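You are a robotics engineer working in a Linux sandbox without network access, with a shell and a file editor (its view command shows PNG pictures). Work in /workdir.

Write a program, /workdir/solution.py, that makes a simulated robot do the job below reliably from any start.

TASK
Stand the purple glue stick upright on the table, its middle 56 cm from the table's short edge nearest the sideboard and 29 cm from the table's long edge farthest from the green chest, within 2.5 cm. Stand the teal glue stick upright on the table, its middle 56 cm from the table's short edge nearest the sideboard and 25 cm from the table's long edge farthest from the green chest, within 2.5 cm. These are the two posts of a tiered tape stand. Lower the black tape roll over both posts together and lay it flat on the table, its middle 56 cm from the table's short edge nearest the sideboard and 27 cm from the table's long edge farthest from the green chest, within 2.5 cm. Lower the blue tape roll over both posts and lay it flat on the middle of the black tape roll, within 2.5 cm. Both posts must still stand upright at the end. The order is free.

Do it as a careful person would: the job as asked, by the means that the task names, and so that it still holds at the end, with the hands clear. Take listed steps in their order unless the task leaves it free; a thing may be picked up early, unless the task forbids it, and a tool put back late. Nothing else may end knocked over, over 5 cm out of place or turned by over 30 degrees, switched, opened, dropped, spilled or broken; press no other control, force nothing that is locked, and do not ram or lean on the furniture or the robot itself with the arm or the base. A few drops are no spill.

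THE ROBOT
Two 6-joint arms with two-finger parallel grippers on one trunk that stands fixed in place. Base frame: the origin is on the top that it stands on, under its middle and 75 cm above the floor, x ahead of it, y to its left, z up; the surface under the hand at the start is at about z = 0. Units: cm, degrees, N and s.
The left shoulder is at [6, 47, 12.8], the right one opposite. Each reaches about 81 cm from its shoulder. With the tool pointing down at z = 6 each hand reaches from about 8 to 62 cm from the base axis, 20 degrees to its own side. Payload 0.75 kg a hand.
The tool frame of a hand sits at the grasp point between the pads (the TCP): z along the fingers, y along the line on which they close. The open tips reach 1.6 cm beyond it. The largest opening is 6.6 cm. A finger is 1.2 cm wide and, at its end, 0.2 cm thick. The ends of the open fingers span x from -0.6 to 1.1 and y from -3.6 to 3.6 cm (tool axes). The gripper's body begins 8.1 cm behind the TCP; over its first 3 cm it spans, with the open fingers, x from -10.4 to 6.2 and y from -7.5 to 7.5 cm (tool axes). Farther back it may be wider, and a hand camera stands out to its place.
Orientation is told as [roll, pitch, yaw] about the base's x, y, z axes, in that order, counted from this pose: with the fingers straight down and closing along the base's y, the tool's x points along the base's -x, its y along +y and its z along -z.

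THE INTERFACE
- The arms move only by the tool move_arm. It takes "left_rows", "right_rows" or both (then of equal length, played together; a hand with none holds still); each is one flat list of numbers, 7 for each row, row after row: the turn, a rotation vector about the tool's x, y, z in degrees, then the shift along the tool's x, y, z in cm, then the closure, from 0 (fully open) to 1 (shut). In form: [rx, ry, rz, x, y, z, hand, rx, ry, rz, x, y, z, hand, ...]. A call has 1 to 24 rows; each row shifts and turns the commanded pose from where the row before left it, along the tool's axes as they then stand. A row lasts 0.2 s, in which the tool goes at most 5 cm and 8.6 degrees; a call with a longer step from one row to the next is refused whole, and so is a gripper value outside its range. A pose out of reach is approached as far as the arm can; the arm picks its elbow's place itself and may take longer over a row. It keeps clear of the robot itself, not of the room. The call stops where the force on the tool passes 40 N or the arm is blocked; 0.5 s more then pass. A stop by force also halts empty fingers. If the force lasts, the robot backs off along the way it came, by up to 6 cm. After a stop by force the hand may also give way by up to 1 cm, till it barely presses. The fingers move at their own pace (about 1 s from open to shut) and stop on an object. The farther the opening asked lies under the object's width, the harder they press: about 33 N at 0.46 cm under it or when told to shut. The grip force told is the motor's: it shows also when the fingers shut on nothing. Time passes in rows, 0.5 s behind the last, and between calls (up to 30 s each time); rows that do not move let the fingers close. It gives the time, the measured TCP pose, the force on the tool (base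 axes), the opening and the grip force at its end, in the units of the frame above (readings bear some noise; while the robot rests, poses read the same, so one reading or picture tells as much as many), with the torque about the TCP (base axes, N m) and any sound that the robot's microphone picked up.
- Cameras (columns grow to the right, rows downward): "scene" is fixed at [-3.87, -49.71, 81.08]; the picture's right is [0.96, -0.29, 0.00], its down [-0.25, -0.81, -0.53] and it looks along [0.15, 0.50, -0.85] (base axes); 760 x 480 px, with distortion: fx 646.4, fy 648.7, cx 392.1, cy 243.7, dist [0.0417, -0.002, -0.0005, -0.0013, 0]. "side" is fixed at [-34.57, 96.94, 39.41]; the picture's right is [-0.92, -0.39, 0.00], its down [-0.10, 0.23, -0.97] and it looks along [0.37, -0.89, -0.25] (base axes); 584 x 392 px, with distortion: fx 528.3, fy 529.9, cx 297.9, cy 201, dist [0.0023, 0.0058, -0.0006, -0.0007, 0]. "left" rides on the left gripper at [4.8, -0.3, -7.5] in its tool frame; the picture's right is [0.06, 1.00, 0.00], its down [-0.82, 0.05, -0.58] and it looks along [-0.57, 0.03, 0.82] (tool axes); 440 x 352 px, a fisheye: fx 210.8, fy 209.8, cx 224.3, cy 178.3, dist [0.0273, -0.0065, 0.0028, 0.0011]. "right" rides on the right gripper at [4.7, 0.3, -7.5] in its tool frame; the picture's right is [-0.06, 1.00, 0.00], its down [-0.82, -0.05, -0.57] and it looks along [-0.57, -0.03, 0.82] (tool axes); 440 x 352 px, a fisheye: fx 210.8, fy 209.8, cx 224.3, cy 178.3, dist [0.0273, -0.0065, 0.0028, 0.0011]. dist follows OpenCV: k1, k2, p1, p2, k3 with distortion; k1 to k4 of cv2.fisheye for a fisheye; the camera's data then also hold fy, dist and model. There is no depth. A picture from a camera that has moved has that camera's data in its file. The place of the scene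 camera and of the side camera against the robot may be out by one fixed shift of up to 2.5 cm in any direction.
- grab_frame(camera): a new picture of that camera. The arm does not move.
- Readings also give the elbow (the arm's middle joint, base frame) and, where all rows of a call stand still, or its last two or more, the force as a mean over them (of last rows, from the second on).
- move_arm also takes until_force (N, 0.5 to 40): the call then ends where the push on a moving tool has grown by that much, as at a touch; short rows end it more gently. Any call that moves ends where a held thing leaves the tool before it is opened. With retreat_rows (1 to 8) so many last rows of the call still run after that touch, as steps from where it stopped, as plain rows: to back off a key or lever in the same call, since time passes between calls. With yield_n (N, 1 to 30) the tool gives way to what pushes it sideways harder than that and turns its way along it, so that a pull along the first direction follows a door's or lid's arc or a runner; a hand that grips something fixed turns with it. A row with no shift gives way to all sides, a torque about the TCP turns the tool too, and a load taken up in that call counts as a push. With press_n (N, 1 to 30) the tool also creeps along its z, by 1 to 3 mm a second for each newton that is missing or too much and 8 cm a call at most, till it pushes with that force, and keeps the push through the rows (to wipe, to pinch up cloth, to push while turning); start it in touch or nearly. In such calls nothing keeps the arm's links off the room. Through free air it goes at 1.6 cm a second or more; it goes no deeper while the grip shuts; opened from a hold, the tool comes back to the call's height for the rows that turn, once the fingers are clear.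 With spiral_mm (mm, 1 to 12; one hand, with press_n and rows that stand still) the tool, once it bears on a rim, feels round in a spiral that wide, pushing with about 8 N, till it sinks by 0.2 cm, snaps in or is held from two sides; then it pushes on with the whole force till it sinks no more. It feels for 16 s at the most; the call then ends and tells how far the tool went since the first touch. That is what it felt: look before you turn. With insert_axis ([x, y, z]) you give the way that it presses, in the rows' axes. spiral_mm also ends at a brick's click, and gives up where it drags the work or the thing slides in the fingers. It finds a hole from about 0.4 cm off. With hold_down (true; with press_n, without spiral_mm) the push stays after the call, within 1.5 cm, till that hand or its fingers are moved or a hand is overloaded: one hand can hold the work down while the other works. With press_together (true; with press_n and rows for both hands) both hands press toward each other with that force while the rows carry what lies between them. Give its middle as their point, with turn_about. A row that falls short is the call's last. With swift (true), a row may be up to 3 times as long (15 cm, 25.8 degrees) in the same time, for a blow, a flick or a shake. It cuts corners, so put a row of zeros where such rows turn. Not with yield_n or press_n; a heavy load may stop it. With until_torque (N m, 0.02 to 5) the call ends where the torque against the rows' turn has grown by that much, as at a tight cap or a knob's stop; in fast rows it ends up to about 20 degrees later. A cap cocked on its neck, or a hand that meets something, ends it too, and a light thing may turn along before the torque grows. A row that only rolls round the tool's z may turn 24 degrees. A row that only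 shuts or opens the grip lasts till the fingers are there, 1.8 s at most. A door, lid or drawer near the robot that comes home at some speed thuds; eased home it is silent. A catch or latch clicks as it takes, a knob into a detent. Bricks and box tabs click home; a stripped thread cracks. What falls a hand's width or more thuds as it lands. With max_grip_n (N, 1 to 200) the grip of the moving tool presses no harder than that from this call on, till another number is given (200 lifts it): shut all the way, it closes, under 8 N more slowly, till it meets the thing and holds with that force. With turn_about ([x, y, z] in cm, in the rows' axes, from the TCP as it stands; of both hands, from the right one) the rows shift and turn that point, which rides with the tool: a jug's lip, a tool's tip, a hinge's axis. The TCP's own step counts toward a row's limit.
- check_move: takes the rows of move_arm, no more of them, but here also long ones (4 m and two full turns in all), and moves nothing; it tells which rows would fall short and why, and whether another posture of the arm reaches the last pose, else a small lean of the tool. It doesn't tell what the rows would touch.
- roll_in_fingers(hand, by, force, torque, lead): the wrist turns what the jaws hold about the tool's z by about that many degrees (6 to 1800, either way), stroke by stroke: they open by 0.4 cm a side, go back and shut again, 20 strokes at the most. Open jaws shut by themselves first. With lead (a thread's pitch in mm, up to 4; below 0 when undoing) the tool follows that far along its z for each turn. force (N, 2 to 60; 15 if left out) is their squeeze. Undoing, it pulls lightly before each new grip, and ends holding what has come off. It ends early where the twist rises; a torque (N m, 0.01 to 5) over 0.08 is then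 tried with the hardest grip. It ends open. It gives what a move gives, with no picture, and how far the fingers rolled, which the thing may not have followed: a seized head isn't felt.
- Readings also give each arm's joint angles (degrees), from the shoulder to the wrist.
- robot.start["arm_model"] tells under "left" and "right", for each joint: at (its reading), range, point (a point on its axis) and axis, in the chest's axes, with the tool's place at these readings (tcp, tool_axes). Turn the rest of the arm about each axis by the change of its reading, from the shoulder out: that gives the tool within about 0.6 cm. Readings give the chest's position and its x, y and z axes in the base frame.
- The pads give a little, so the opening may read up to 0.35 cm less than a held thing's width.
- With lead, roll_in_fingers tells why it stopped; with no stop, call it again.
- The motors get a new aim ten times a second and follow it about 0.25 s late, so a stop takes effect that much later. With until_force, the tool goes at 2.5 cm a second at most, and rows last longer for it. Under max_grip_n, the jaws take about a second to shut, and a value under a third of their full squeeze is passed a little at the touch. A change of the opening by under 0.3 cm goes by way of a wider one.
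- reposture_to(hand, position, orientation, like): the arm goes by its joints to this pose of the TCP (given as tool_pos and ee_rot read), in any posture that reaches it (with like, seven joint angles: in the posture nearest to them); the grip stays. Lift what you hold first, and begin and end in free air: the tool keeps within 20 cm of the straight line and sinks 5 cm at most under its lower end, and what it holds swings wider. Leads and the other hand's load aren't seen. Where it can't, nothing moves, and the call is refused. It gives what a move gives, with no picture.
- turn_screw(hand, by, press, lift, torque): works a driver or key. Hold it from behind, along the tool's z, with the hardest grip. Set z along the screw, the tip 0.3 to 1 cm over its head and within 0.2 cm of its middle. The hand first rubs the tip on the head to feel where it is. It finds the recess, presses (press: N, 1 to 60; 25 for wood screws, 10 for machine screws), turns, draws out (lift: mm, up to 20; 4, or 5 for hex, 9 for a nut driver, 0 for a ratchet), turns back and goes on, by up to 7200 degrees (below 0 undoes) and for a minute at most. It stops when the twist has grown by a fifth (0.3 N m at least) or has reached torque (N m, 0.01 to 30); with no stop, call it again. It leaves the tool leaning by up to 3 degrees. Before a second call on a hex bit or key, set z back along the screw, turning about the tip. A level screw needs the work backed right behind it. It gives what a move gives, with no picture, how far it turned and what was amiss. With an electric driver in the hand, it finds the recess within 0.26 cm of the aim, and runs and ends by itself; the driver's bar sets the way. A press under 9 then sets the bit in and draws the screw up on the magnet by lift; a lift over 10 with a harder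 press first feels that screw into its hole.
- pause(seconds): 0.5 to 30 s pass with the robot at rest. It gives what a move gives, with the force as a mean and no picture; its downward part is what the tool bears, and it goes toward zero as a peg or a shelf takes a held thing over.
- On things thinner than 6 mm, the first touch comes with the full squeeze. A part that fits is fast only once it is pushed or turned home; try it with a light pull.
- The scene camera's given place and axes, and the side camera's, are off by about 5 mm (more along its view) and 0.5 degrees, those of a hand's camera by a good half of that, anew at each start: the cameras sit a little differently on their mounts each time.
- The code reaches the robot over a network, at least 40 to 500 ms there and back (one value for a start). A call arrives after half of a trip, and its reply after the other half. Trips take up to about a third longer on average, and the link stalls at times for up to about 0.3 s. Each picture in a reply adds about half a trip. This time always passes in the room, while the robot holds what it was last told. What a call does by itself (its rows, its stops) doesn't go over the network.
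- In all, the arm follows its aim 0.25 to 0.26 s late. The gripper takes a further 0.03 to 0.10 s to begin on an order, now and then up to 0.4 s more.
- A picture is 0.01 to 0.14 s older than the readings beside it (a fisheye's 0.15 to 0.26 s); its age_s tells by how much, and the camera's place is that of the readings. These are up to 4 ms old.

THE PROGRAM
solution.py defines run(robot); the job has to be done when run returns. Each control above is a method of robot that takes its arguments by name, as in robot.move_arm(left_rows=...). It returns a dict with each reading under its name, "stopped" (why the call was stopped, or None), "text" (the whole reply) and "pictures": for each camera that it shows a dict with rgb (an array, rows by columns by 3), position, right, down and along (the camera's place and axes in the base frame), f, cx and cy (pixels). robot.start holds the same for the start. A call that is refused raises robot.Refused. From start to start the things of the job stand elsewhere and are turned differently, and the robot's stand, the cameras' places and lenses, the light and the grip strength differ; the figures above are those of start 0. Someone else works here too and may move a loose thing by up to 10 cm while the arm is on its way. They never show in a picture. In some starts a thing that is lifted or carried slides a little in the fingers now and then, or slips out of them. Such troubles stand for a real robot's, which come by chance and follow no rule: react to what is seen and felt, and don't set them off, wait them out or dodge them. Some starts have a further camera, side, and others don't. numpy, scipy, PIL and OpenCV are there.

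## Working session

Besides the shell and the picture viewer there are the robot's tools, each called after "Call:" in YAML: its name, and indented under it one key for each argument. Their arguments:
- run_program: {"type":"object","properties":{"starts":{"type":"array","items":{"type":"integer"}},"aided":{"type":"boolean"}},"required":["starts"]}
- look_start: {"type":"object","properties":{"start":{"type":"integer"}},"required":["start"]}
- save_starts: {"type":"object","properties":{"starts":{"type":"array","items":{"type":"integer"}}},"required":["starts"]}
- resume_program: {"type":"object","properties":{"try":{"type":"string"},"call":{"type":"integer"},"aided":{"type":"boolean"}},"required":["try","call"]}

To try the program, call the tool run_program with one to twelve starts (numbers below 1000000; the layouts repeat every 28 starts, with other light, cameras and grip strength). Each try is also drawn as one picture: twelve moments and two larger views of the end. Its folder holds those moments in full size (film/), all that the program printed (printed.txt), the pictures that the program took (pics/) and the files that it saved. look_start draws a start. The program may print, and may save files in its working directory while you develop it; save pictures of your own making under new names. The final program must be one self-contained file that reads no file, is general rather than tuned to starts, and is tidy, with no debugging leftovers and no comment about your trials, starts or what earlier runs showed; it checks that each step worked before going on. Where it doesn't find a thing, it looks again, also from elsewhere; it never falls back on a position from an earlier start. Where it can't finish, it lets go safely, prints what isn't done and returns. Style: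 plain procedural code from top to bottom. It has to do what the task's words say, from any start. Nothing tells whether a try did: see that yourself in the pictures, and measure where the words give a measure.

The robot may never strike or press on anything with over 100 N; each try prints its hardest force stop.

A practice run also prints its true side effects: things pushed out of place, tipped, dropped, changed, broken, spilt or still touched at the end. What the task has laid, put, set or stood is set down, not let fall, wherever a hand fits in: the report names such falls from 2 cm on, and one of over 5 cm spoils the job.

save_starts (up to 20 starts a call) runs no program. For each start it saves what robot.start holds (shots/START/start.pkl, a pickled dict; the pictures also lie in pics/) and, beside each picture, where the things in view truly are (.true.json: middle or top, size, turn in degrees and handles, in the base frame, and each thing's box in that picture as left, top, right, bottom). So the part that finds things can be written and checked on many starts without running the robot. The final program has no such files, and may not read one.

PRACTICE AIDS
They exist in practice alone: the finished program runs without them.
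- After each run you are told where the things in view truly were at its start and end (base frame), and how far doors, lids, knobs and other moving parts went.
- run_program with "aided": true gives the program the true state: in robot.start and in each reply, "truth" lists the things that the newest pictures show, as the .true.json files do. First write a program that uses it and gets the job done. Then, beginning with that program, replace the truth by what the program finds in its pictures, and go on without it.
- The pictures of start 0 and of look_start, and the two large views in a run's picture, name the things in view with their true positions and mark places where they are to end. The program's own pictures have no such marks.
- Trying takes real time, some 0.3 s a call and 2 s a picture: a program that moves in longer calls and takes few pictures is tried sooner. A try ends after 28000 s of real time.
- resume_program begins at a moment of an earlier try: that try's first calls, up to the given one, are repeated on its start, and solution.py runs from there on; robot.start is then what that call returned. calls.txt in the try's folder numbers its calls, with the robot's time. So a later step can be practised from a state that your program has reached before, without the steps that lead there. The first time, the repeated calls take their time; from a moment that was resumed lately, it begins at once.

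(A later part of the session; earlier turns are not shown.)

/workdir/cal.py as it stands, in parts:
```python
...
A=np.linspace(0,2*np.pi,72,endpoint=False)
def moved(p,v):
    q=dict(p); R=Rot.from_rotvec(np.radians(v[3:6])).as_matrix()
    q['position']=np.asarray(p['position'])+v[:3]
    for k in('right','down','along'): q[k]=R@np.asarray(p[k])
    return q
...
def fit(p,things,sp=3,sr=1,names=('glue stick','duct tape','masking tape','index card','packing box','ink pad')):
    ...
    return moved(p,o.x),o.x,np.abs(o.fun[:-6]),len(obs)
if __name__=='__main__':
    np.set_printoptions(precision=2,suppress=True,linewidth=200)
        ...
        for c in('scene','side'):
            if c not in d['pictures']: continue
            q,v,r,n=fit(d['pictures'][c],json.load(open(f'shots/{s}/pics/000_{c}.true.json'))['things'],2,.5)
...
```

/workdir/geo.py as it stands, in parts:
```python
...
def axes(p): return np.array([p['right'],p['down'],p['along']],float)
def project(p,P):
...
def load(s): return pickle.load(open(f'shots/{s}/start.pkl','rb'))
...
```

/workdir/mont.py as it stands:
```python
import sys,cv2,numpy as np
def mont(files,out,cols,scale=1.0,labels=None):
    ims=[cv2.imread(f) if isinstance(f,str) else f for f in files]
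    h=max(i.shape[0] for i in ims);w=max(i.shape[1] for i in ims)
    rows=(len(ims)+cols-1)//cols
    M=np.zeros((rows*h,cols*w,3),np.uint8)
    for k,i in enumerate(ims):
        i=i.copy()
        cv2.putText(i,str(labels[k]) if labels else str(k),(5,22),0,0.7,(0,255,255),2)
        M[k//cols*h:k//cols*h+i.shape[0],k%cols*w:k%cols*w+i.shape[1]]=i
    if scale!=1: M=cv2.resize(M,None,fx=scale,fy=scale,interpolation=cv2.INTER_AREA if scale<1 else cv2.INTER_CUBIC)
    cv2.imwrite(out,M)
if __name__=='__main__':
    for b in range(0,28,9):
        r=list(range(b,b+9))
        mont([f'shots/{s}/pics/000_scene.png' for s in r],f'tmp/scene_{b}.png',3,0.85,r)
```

View /workdir/tmp/a.png

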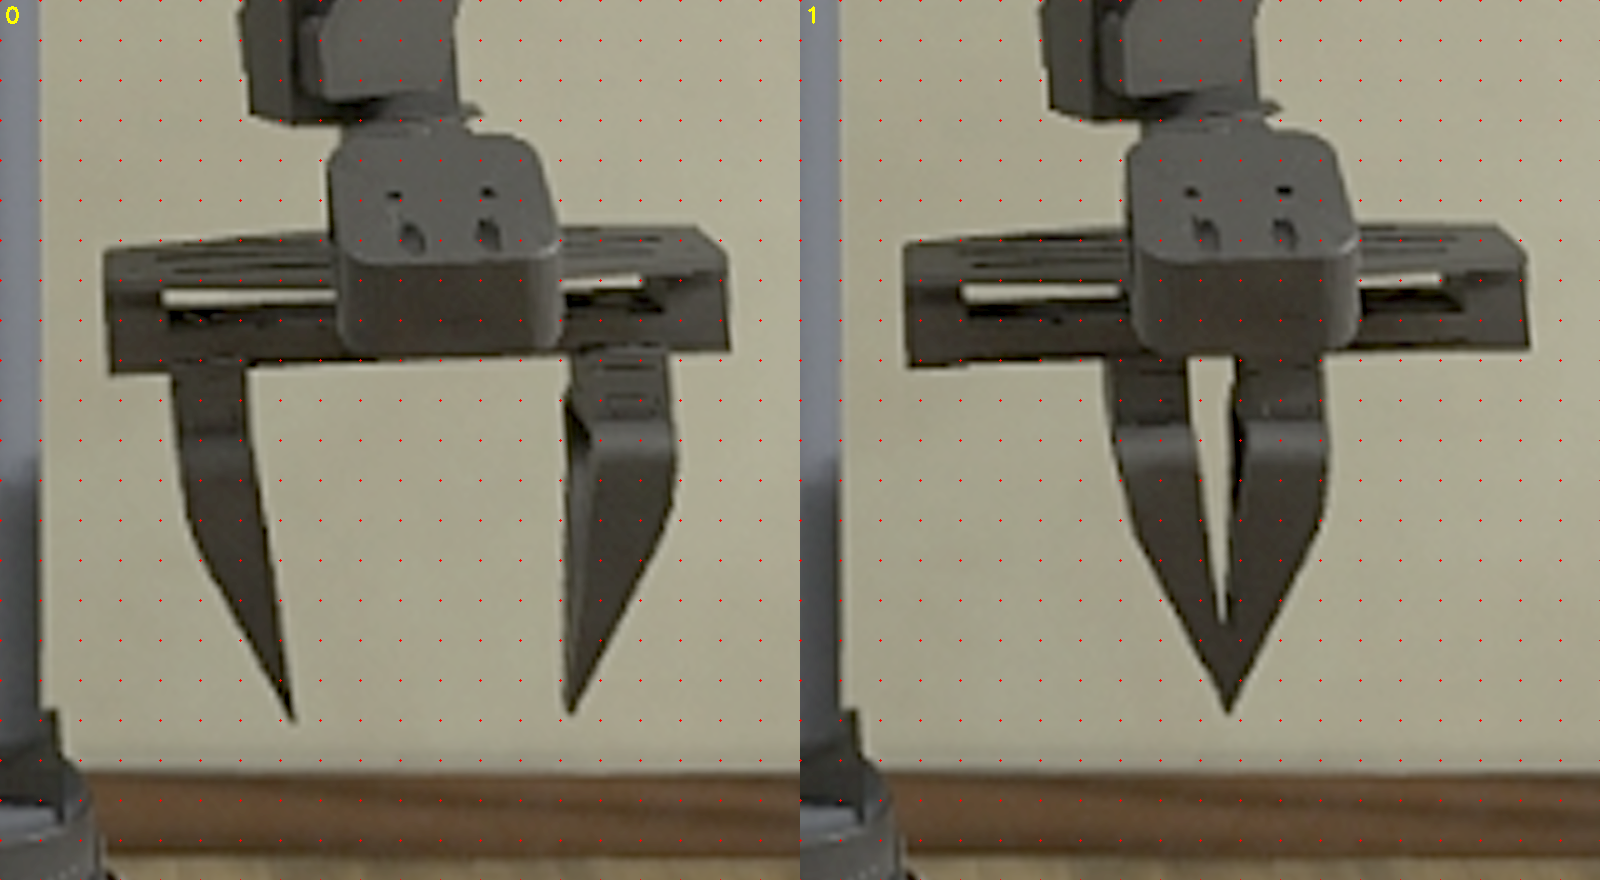

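```bash
cd /workdir; cat > reg.py <<'E'
from geo import *
from cal import fit
from scipy.optimize import least_squares
from scipy.spatial.transform import Rotation as Rot
import time,sys
np.set_printoptions(precision=2,suppress=True,linewidth=200)
RES=.15; X0,X1,Y0,Y1=-16,62,-72,50
GX,GY=np.meshgrid(np.arange(X0,X1,RES),np.arange(Y0,Y1,RES),indexing='ij')
G=np.stack([GX,GY,0*GX],-1)
def blur(a,s): return cv2.GaussianBlur(a,(0,0),s)
def feats(p,sl,mask=None):
    uv=project(p,G[sl]).astype(np.float32)
    im=cv2.remap(p['rgb'].astype(np.float32),uv[...,0],uv[...,1],cv2.INTER_LINEAR)
    m=np.ones(p['rgb'].shape[:2],np.float32) if mask is None else mask.astype(np.float32)
    ok=(cv2.remap(m,uv[...,0],uv[...,1],cv2.INTER_LINEAR)>.99).astype(np.float32)
    s=im.sum(2)+15
    f=np.dstack([(im[...,0]-.5*im[...,1]-.5*im[...,2])/s,np.log(s)*.25])
    w=blur(ok,8)[...,None]+1e-3
    f=(f-blur(f*ok[...,None],8)/w)*ok[...,None]
    f=blur(f,.7)
    f/=np.sqrt(blur(f*f,12)/w+.008**2)
    return f.astype(np.float32),ok
def handmask(p):
    h,w=p['rgb'].shape[:2];v,u=np.mgrid[:h,:w]
    return (np.hypot(u-p['cx'],v-p['cy'])<235)&((v<125)|((v<215)&(abs(u-222)<60)))
def turned(p,tcp,v):
    q=dict(p); R=Rot.from_rotvec(np.radians(v[3:6])).as_matrix()
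    q['position']=tcp+v[:3]+R@(np.asarray(p['position'])-tcp)
    for k in('right','down','along'): q[k]=R@np.asarray(p[k])
    return q
def onplane(p,D): 
    c=np.asarray(p['position']); return c+D*(-c[2]/D[:,2])[:,None]
def surfaces(M,Mok,q,S,half=16):
    c=q['position'];i0=int((c[0]-X0)/RES);j0=int((c[1]-Y0)/RES);n=int(min(35,c[2]*1.4)/RES)
    sl=np.s_[max(0,i0-n):i0+n,max(0,j0-n):j0+n]
    F,ok=feats(q,sl,handmask(q));out=[];P=[]
    oi,oj=sl[0].start,sl[1].start
    for i in range(half,F.shape[0]-half,half):
        for j in range(half,F.shape[1]-half,half):
            if ok[i-half:i+half,j-half:j+half].mean()<.9: continue
            a,b=i+oi,j+oj
            if a-half-S<0 or b-half-S<0 or a+half+S>M.shape[0] or b+half+S>M.shape[1] or Mok[a,b]<1: continue
            out.append(cv2.matchTemplate(M[a-half-S:a+half+S,b-half-S:b+half+S],F[i-half:i+half,j-half:j+half],cv2.TM_CCOEFF_NORMED))
            P.append(G[a,b]-[RES/2,RES/2,0])
    return np.array(out),np.array(P)
def register(M,Mok,p,tcp,v,wide=True):
    info=''
    for it in range(4):
        S=32 if wide and it==0 else 4
        q=turned(p,tcp,v); C,P=surfaces(M,Mok,q,S)
        D=(P-q['position'])@axes(q).T
        def pred(v):
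            r=turned(p,tcp,v); return (onplane(r,D@axes(r))-P)[:,:2]/RES+S
        if S>4:
            J=np.stack([(pred(v+e*.1)-pred(v))/.1 for e in np.eye(6)],-1)
            rng=np.random.default_rng(0); V=rng.normal(size=(6000,6))*[.4,.4,.4,3,3,3]
            Cb=np.array([cv2.dilate(np.maximum(c,0)**2,np.ones((3,3))) for c in C]);idx=np.arange(len(C))
            for rnd in range(6):
                ij=np.clip(np.rint(np.einsum('pkd,nd->npk',J,V)+S).astype(int),0,2*S)
                sc=Cb[idx,ij[...,0],ij[...,1]].mean(1);o=np.argsort(-sc)[:60];best=V[o[0]];top=sc[o[0]]
                V=np.r_[V[o],np.repeat(V[o],30,0)+rng.normal(size=(1800,6))*np.array([.3,.3,.3,.7,.7,.7])*.75**rnd]
            v=v+best;info=f'{top:.2f}';continue
        pk=[];w=[]
        for c in C:
            i,j=np.unravel_index(c.argmax(),c.shape)
            if 0<i<2*S and 0<j<2*S and c[i,j]>.45:
                pk.append([i+.5*(c[i-1,j]-c[i+1,j])/(c[i-1,j]-2*c[i,j]+c[i+1,j]),j+.5*(c[i,j-1]-c[i,j+1])/(c[i,j-1]-2*c[i,j]+c[i,j+1])]);w.append(c[i,j]**2)
            else: pk.append([0,0]);w.append(0)
        pk=np.array(pk);w=np.array(w)
        o=least_squares(lambda x:np.r_[((pred(x)-pk)*w[:,None]).ravel(),x[:3]*.1],v,loss='cauchy',f_scale=.3);v=o.x
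    e=np.linalg.norm(pred(v)-pk,axis=1)[w>0]
    return v,f'{info} n={len(C)} in={(e<1).sum()} med={np.median(e)*RES:.3f} ncc={np.sqrt(np.median(w[w>0])):.2f}'
if __name__=='__main__':
  for s in map(int,sys.argv[1:]):
    L=pickle.load(open(f'runs/005_start{s}/log.pkl','rb'))
    sc,v,_,_=fit(load(s)['pictures']['scene'],json.load(open(f'shots/{s}/pics/000_scene.true.json'))['things'],2,.5)
    sc['rgb']=L[0][2]['pictures']['scene']['rgb']
    M,Mok=feats(sc,np.s_[:,:])
    print('start',s)
    for t,c,r in L:
        if t in('r','l'):
            p=r['pictures'][c];A=axes(p).T
            loc=np.array([[-.06,1,0],[-.82,-.05,-.57],[-.57,-.03,.82]] if c=='right' else [[.06,1,0],[-.82,.05,-.58],[-.57,.03,.82]])
            R=A@loc;tcp=p['position']-R@([4.7,.3,-7.5] if c=='right' else [4.8,-.3,-7.5])
            t0=time.time()
            try: v,info=register(M,Mok,p,tcp,np.zeros(6))
            except Exception as e: info=str(e)
            print(c[0],tcp.round(0),'yaw',round(np.degrees(np.arctan2(-R[1,0],-R[0,0]))),v,info,f'{time.time()-t0:.1f}s')
E
python3 reg.py 25 14
```

```text
start 25
r [ 42. -55.  22.] yaw 0 [-0.22  0.57 -0.02  3.2  -0.48 -1.62] 0.36 n=154 in=46 med=0.076 ncc=0.81 0.5s
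r [ 30. -30.  22.] yaw 0 [ 0.05  0.2   0.35  2.28  2.65 -1.73] 0.39 n=220 in=92 med=0.078 ncc=0.86 0.9s
r [ 20. -10.  24.] yaw 0 [-0.05 -0.17  0.5   0.97  2.92 -1.36] 0.59 n=242 in=166 med=0.040 ncc=0.96 1.0s
r [ 20. -10.  15.] yaw 0 [ 0.02 -0.1   0.5   1.    3.07 -2.11] 0.64 n=127 in=109 med=0.033 ncc=0.95 0.7s
r [ 17. -10.  15.] yaw 0 [ 0.   -0.12  0.5   0.77  3.01 -2.15] 0.68 n=128 in=120 med=0.035 ncc=0.96 0.6s
r [ 20. -10.  15.] yaw 0 [ 0.05 -0.1   0.48  0.99  3.07 -2.07] 0.65 n=129 in=108 med=0.035 ncc=0.95 0.6s
r [ 23. -10.  15.] yaw 0 [ 0.08 -0.1   0.46  1.22  3.12 -2.09] 0.59 n=130 in=99 med=0.032 ncc=0.95 0.7s
r [ 20. -10.  15.] yaw 0 [ 0.05 -0.1   0.46  1.01  3.09 -2.13] 0.63 n=130 in=113 med=0.036 ncc=0.94 0.6s
r [ 20. -10.  15.] yaw 45 [-0.16 -0.23  0.47  1.09  3.12 -2.05] 0.50 n=139 in=101 med=0.029 ncc=0.93 0.6s
r [ 20. -10.  15.] yaw 90 [-0.17 -0.3   0.54  0.54  3.24 -1.92] 0.59 n=134 in=105 med=0.035 ncc=0.92 0.7s
r [ 10. -20.  20.] yaw 90 [-0.3  -0.55  0.54  0.36  3.47 -1.63] 0.41 n=171 in=101 med=0.038 ncc=0.86 0.8s
r [  5. -22.  22.] yaw 90 [-0.29 -0.53  0.61 -0.34  3.29 -1.67] 0.40 n=181 in=97 med=0.045 ncc=0.89 0.6s
r [ 20. -20.  20.] yaw -1 [-0.17 -0.04  0.47  1.31  2.79 -1.85] 0.53 n=201 in=122 med=0.039 ncc=0.92 0.8s
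r [ 20. -20.  20.] yaw -45 [ 0.16 -0.14  0.43  1.47  3.02 -1.73] 0.49 n=207 in=143 med=0.037 ncc=0.90 0.7s
r [ 20. -20.  20.] yaw 0 [ 0.26  0.15  0.74  1.49  3.04 -1.68] 0.37 n=266 in=158 med=0.043 ncc=0.87 0.9s
l [25. 25. 24.] yaw 0 [ 1.28  0.52  0.2   3.94 -1.38 -3.34] 0.30 n=211 in=84 med=0.025 ncc=0.87 0.7s
l [12. 20. 20.] yaw 0 [ 1.58  0.39  0.23  2.72 -3.22 -3.85] 0.51 n=162 in=100 med=0.029 ncc=0.95 0.6s
l [12. 20. 12.] yaw 0 [ 1.51  0.38  0.17  2.57 -2.89 -4.83] 0.46 n=81 in=58 med=0.024 ncc=0.85 0.3s
l [18. 10. 20.] yaw 0 [ 1.29  0.34  0.18  2.91 -2.86 -3.42] 0.49 n=195 in=124 med=0.030 ncc=0.92 0.7s
l [17. -0. 16.] yaw 0 [ 1.09  0.36  0.15  2.57 -3.37 -3.47] 0.50 n=141 in=91 med=0.029 ncc=0.96 0.5s
l [17. -3. 15.] yaw 0 [ 1.05  0.38  0.15  2.42 -3.29 -3.28] 0.52 n=121 in=87 med=0.028 ncc=0.96 0.5s
l [17.  0. 16.] yaw -60 [ 1.09  0.13  0.16  2.58 -2.87 -3.39] 0.49 n=140 in=97 med=0.016 ncc=0.95 0.6s
l [17. -3. 20.] yaw 0 [ 1.07  0.36 -0.3   2.11 -2.71 -2.78] 0.56 n=203 in=168 med=0.033 ncc=0.89 0.7s
l [17. 10. 20.] yaw 0 [ 1.31  0.38  0.16  2.94 -2.93 -3.64] 0.48 n=199 in=127 med=0.028 ncc=0.91 0.7s
start 14
r [ 42. -55.  22.] yaw 0 [-0.52 -0.2   0.33  3.76 -1.4  -4.15] 0.38 n=152 in=65 med=0.076 ncc=0.79 0.6s
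r [ 30. -30.  22.] yaw 0 [-0.89 -0.38  0.34  2.71  1.97 -4.11] 0.29 n=217 in=107 med=0.070 ncc=0.79 1.0s
r [ 20. -10.  24.] yaw 0 [-1.25 -0.73  0.74  0.83  3.15 -3.67] 0.36 n=255 in=154 med=0.055 ncc=0.81 1.0s
r [ 20. -10.  15.] yaw 0 [-1.02 -0.56  0.62  0.79  3.1  -4.86] 0.34 n=134 in=86 med=0.043 ncc=0.79 0.5s
r [ 17. -10.  15.] yaw 0 [-1.04 -0.67  0.38  0.18  3.3  -5.06] 0.36 n=129 in=94 med=0.051 ncc=0.76 0.5s
r [ 20. -10.  16.] yaw 0 [-1.1  -0.65  0.52  0.74  3.29 -4.75] 0.35 n=137 in=92 med=0.042 ncc=0.78 0.5s
r [ 23. -10.  15.] yaw 0 [-1.04 -0.53  0.51  0.78  2.99 -4.79] 0.32 n=135 in=83 med=0.031 ncc=0.78 0.5s
r [ 20. -10.  15.] yaw 0 [-0.97 -0.56  0.38  0.41  3.25 -4.94] 0.34 n=127 in=84 med=0.044 ncc=0.78 0.5s
r [ 20. -10.  15.] yaw 45 [-0.88 -0.76  0.49  1.22  3.19 -4.79] 0.35 n=134 in=82 med=0.035 ncc=0.77 0.5s
r [ 20. -10.  15.] yaw 90 [-0.7  -0.61  0.57  0.49  3.72 -5.03] 0.40 n=140 in=118 med=0.028 ncc=0.78 0.5s
r [ 10. -20.  20.] yaw 90 [-1.02 -0.68  0.63  0.19  3.66 -4.37] 0.36 n=167 in=113 med=0.040 ncc=0.76 0.7s
r [  5. -22.  22.] yaw 91 [-0.94 -0.87  0.69 -0.48  3.38 -4.04] 0.35 n=176 in=103 med=0.050 ncc=0.75 0.7s
r [ 20. -20.  20.] yaw 0 [-1.23 -0.39  0.66  0.87  3.21 -4.56] 0.27 n=200 in=96 med=0.041 ncc=0.77 0.7s
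r [ 20. -20.  20.] yaw -46 [-1.01 -0.5   0.69  1.62  3.97 -4.32] 0.38 n=200 in=148 med=0.038 ncc=0.79 0.8s
r [ 20. -20.  20.] yaw 0 [-0.73 -0.31  0.95  0.8   3.29 -4.07] 0.33 n=260 in=147 med=0.047 ncc=0.79 1.0s
l [25. 25. 24.] yaw 0 [-0.14 -0.47  0.29  0.16 -1.99  3.95] 0.24 n=227 in=71 med=0.087 ncc=0.76 0.9s
l [12. 20. 20.] yaw 0 [-0.25 -0.58  0.27 -1.22 -1.67  3.74] 0.29 n=197 in=92 med=0.040 ncc=0.75 0.8s
l [12. 20. 12.] yaw 0 [-0.25 -0.58  0.36 -1.34 -1.11  3.31] 0.28 n=95 in=52 med=0.031 ncc=0.72 0.4s
l [18. 10. 20.] yaw 0 [-0.2  -0.58  0.25 -1.   -1.65  3.87] 0.32 n=191 in=100 med=0.037 ncc=0.78 0.7s
l [17. -0. 16.] yaw 0 [-0.39 -0.63  0.46 -1.31 -1.76  3.9 ] 0.34 n=150 in=95 med=0.047 ncc=0.76 0.7s
l [17. -3. 15.] yaw 0 [-0.42 -0.62  0.35 -1.23 -1.68  3.98] 0.36 n=130 in=89 med=0.044 ncc=0.75 0.6s
l [17. -0. 16.] yaw -60 [-0.49 -0.96  0.25 -0.38 -1.22  3.92] 0.29 n=144 in=79 med=0.046 ncc=0.74 0.7s
l [17. -3. 20.] yaw 0 [-0.38 -0.54  0.26  0.32 -1.28  4.42] 0.34 n=222 in=146 med=0.063 ncc=0.75 1.0s
l [17. 10. 20.] yaw 0 [-0.15 -0.62  0.18 -1.07 -1.12  3.85] 0.33 n=199 in=106 med=0.048 ncc=0.78 0.9s
```

```bash
cd /workdir
cat > kin.py <<'E'
from reg import *
def chain(m,q):
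    R=np.eye(3);t=np.zeros(3);A=[];P=[]
    for a,p,q0,qi in zip(m['axis'],m['point'],m['at'],q):
        a=np.array(a);p=np.array(p)
        if not a.any(): continue
        aw=R@a;pw=R@p+t;A.append(aw);P.append(pw+[0,0,12.8])
        Q=Rot.from_rotvec(aw*np.radians(qi-q0)).as_matrix();R=Q@R;t=Q@(t-pw)+pw
    return np.array(A),np.array(P),R@m['tcp']+t+[0,0,12.8]
import re,os
for s in (25,14,0):
    L=pickle.load(open(f'runs/005_start{s}/log.pkl','rb'));d=load(s)
    lines=[l for l in open(f'runs/005_start{s}/printed.txt') if ' aim ' in l]
    Q=[eval(l[l.rindex('['):]) for l in lines]
    Q=Q[3:32:2]+Q[34:51:2]
    if not os.path.exists(f'tmp/e{s}.pkl'):
        sc,v,_,_=fit(d['pictures']['scene'],json.load(open(f'shots/{s}/pics/000_scene.true.json'))['things'],2,.5)
        sc['rgb']=L[0][2]['pictures']['scene']['rgb'];M,Mok=feats(sc,np.s_[:,:]);E=[]
        for t,c,r in L:
            if t in 'rl':
                p=r['pictures'][c];A=axes(p).T
                loc=np.array([[-.06,1,0],[-.82,-.05,-.57],[-.57,-.03,.82]] if c=='right' else [[.06,1,0],[-.82,.05,-.58],[-.57,.03,.82]])
                R=A@loc;tcp=p['position']-R@([4.7,.3,-7.5] if c=='right' else [4.8,-.3,-7.5])
                E.append((c,tcp,R,*register(M,Mok,p,tcp,np.zeros(6))))
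        pickle.dump(E,open(f'tmp/e{s}.pkl','wb'))
    E=pickle.load(open(f'tmp/e{s}.pkl','rb'))
    for h in('right','left'):
      for mode in (0,1):
        rows=[];y=[]
        for (c,tcp,R,v,info),q in zip(E,Q):
            if c!=h: continue
            A,P,t=chain(d['arm_model'][h],q)
            J=np.r_[np.radians(np.cross(A,tcp-P)).T,A.T]
            Z=np.zeros((3,3))
            mount=np.block([[R,Z],[Z,R]])
            glob=np.block([[np.eye(3),np.radians(np.cross(np.eye(3),tcp)).T],[Z,np.eye(3)]])
            rows.append(np.c_[J,mount,glob]);y.append(v)
        W=np.tile(1/np.array([.07,.07,.07,.2,.2,.2]),len(y));B=np.concatenate(rows);y=np.concatenate(y)
        pr=np.r_[[3]*6,[.3]*3,[.3]*3,[.2 if mode==0 else 2]*3,[.3]*3]
        x=np.linalg.lstsq(np.r_[B*W[:,None],np.diag(1/pr)],np.r_[y*W,np.zeros(len(pr))],rcond=None)[0]
        print(s,h,x[:6],x[6:12],x[12:],'rms',np.sqrt(((B@x-y).reshape(-1,6)**2).mean(0)))
E
python3 kin.py
```

```text
25 right [-1.29 -0.53 -0.    2.7   0.96  0.36] [ 0.05  0.28 -0.41 -0.18 -0.05  0.  ] [ 0.1  -0.04 -0.04  0.26  0.48  0.15] rms [0.1  0.05 0.06 0.13 0.24 0.07]
25 right [-1.12 -0.54 -0.07  2.71  1.03  0.37] [ 0.05  0.28 -0.43 -0.18 -0.05  0.01] [ 0.24 -0.03 -0.1   0.25  0.48 -0.01] rms [0.1  0.05 0.06 0.13 0.24 0.07]
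25 left [ 0.7   0.29 -0.21 -3.83  1.85 -2.02] [-0.2   0.03 -0.29  0.09 -0.08  0.02] [ 0.27 -0.24  0.04 -0.04  0.23 -0.56] rms [0.03 0.03 0.03 0.1  0.13 0.09]
25 left [ 1.31  0.38 -0.16 -3.77  1.9  -1.95] [-0.17  0.06 -0.3   0.13 -0.09  0.02] [ 0.84 -0.37  0.1  -0.15  0.13 -0.03] rms [0.03 0.03 0.02 0.11 0.11 0.1 ]
14 right [-0.75  0.24 -0.98  3.72  1.34  2.9 ] [ 0.15 -0.13 -0.26  0.11 -0.33  0.03] [-0.11 -0.59 -0.03  0.13  0.03 -0.34] rms [0.09 0.07 0.11 0.3  0.35 0.12]
14 right [-1.06  0.24 -1.14  3.71  1.45  2.92] [ 0.15 -0.13 -0.27  0.11 -0.32  0.03] [-0.38 -0.67 -0.13  0.08  0.06 -0.02] rms [0.09 0.07 0.12 0.3  0.35 0.12]
14 left [ 1.02 -0.49  0.11 -1.4  -1.12  4.43] [-0.25 -0.   -0.06  0.27  0.29 -0.05] [-0.3  -0.31 -0.07  0.25 -0.04  0.46] rms [0.06 0.05 0.09 0.23 0.24 0.04]
14 left [ 0.51 -0.52  0.07 -1.52 -1.02  4.38] [-0.28  0.03 -0.09  0.32  0.29 -0.04] [-0.81 -0.35 -0.11  0.23  0.07  0.01] rms [0.05 0.05 0.1  0.21 0.24 0.04]
0 right [-0.87  0.02 -0.82  1.34  2.26  0.73] [-0.16  0.1   0.09 -0.04 -0.    0.01] [ 0.15 -0.08  0.17  0.32  0.44  0.25] rms [0.04 0.05 0.04 0.1  0.15 0.09]
0 right [-0.62  0.07 -0.6   1.35  2.02  0.72] [-0.16  0.1   0.17 -0.03 -0.    0.01] [ 0.37 -0.04  0.4   0.35  0.42  0.  ] rms [0.04 0.05 0.04 0.1  0.15 0.07]
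0 left [ 0.07 -0.18 -0.77  0.86 -0.07  0.85] [ 0.24 -0.18 -0.29 -0.14 -0.05 -0.01] [-0.23  0.13  0.02 -0.14  0.55  0.45] rms [0.04 0.05 0.1  0.12 0.08 0.02]
0 left [-0.44 -0.19 -0.77  0.81 -0.14  0.78] [ 0.21 -0.2  -0.24 -0.17 -0.06 -0.01] [-0.7   0.21  0.08 -0.11  0.63  0.02] rms [0.05 0.05 0.1  0.1  0.08 0.03]
```

```bash
cd /workdir
cat > t3.py <<'E'
from geo import *
from cal import fit
from mont import mont
np.set_printoptions(precision=2,suppress=True,linewidth=200)
A=np.linspace(0,2*np.pi,24,endpoint=False)
S={}
crops=[]
for s in range(40):
    d=load(s)
    for c in('scene','side'):
        th=json.load(open(f'shots/{s}/pics/000_{c}.true.json'))['things']
        p,v,r,n=fit(d['pictures'][c],th,2,.5)
        def col(P):
            uv=np.rint(project(p,P)).astype(int);h,w=p['rgb'].shape[:2]
            uv=uv[(uv[:,0]>=0)&(uv[:,0]<w)&(uv[:,1]>=0)&(uv[:,1]<h)]
            return np.median(p['rgb'][uv[:,1],uv[:,0]],0) if len(uv) else np.zeros(3)
        ring=lambda t,r,z:np.c_[t['centre'][0]+r*np.cos(A),t['centre'][1]+r*np.sin(A),np.full(24,z)]
        for t in th:
            if 'box' not in t: continue
            if t['name']=='glue stick':
                cap=col(ring(t,.4,8.3));n='purple' if cap[0]>cap[1]*.9 else 'teal'
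                S.setdefault(n,[]).append(cap);S.setdefault('body',[]).append(col(ring(t,.4,4)))
            if t['name']=='duct tape': S.setdefault('black',[]).append(col(ring(t,5,4.8)));S.setdefault('kcore',[]).append(col(ring(t,3.95,4.8)))
            if t['name']=='masking tape': S.setdefault('blue',[]).append(col(ring(t,4.9,2.5)));S.setdefault('bcore',[]).append(col(ring(t,3.95,2.5)))
for k,v in S.items():
    v=np.array(v);hsv=cv2.cvtColor(v[None].astype(np.float32)/255,cv2.COLOR_RGB2HSV)[0]
    print(k,len(v),'H',np.percentile(hsv[:,0],[2,10,50,90,98]),'S',np.percentile(hsv[:,1],[2,10,50,90,98]),'V',np.percentile(hsv[:,2],[2,10,50,90,98]))
ims=[]
for s in (25,14,0):
    L=pickle.load(open(f'runs/005_start{s}/log.pkl','rb'))
    I=[r['pictures'][c]['rgb'][...,::-1].copy() for t,c,r in L if c in('left','right')]
    for i in(11,19,22): ims.append(I[i][:240])
mont(ims,'tmp/a.png',3,1.4)
E
python3 t3.py
```

```text
purple 80 H [266.44 268.42 277.09 293.84 311.54] S [0.34 0.37 0.44 0.49 0.49] V [0.16 0.18 0.29 0.5  0.55]
body 160 H [ 27.54  36.33  47.14 130.5  322.08] S [0.02 0.05 0.12 0.23 0.26] V [0.32 0.38 0.56 0.9  0.99]
teal 80 H [160.17 163.82 175.27 181.59 183.75] S [0.46 0.51 0.59 0.62 0.64] V [0.17 0.19 0.33 0.53 0.61]
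black 80 H [ 20.83  26.67  45.44 168.45 241.61] S [0.01 0.02 0.09 0.18 0.24] V [0.16 0.18 0.26 0.39 0.49]
kcore 80 H [28.32 32.72 37.5  42.08 50.01] S [0.07 0.19 0.28 0.36 0.44] V [0.29 0.39 0.54 0.69 0.74]
blue 80 H [215.27 217.1  220.29 225.19 230.47] S [0.19 0.3  0.48 0.61 0.66] V [0.35 0.43 0.66 0.88 0.94]
bcore 80 H [ 18.63  28.05 216.91 291.37 354.4 ] S [0.02 0.05 0.14 0.27 0.38] V [0.33 0.38 0.56 0.71 0.78]
```

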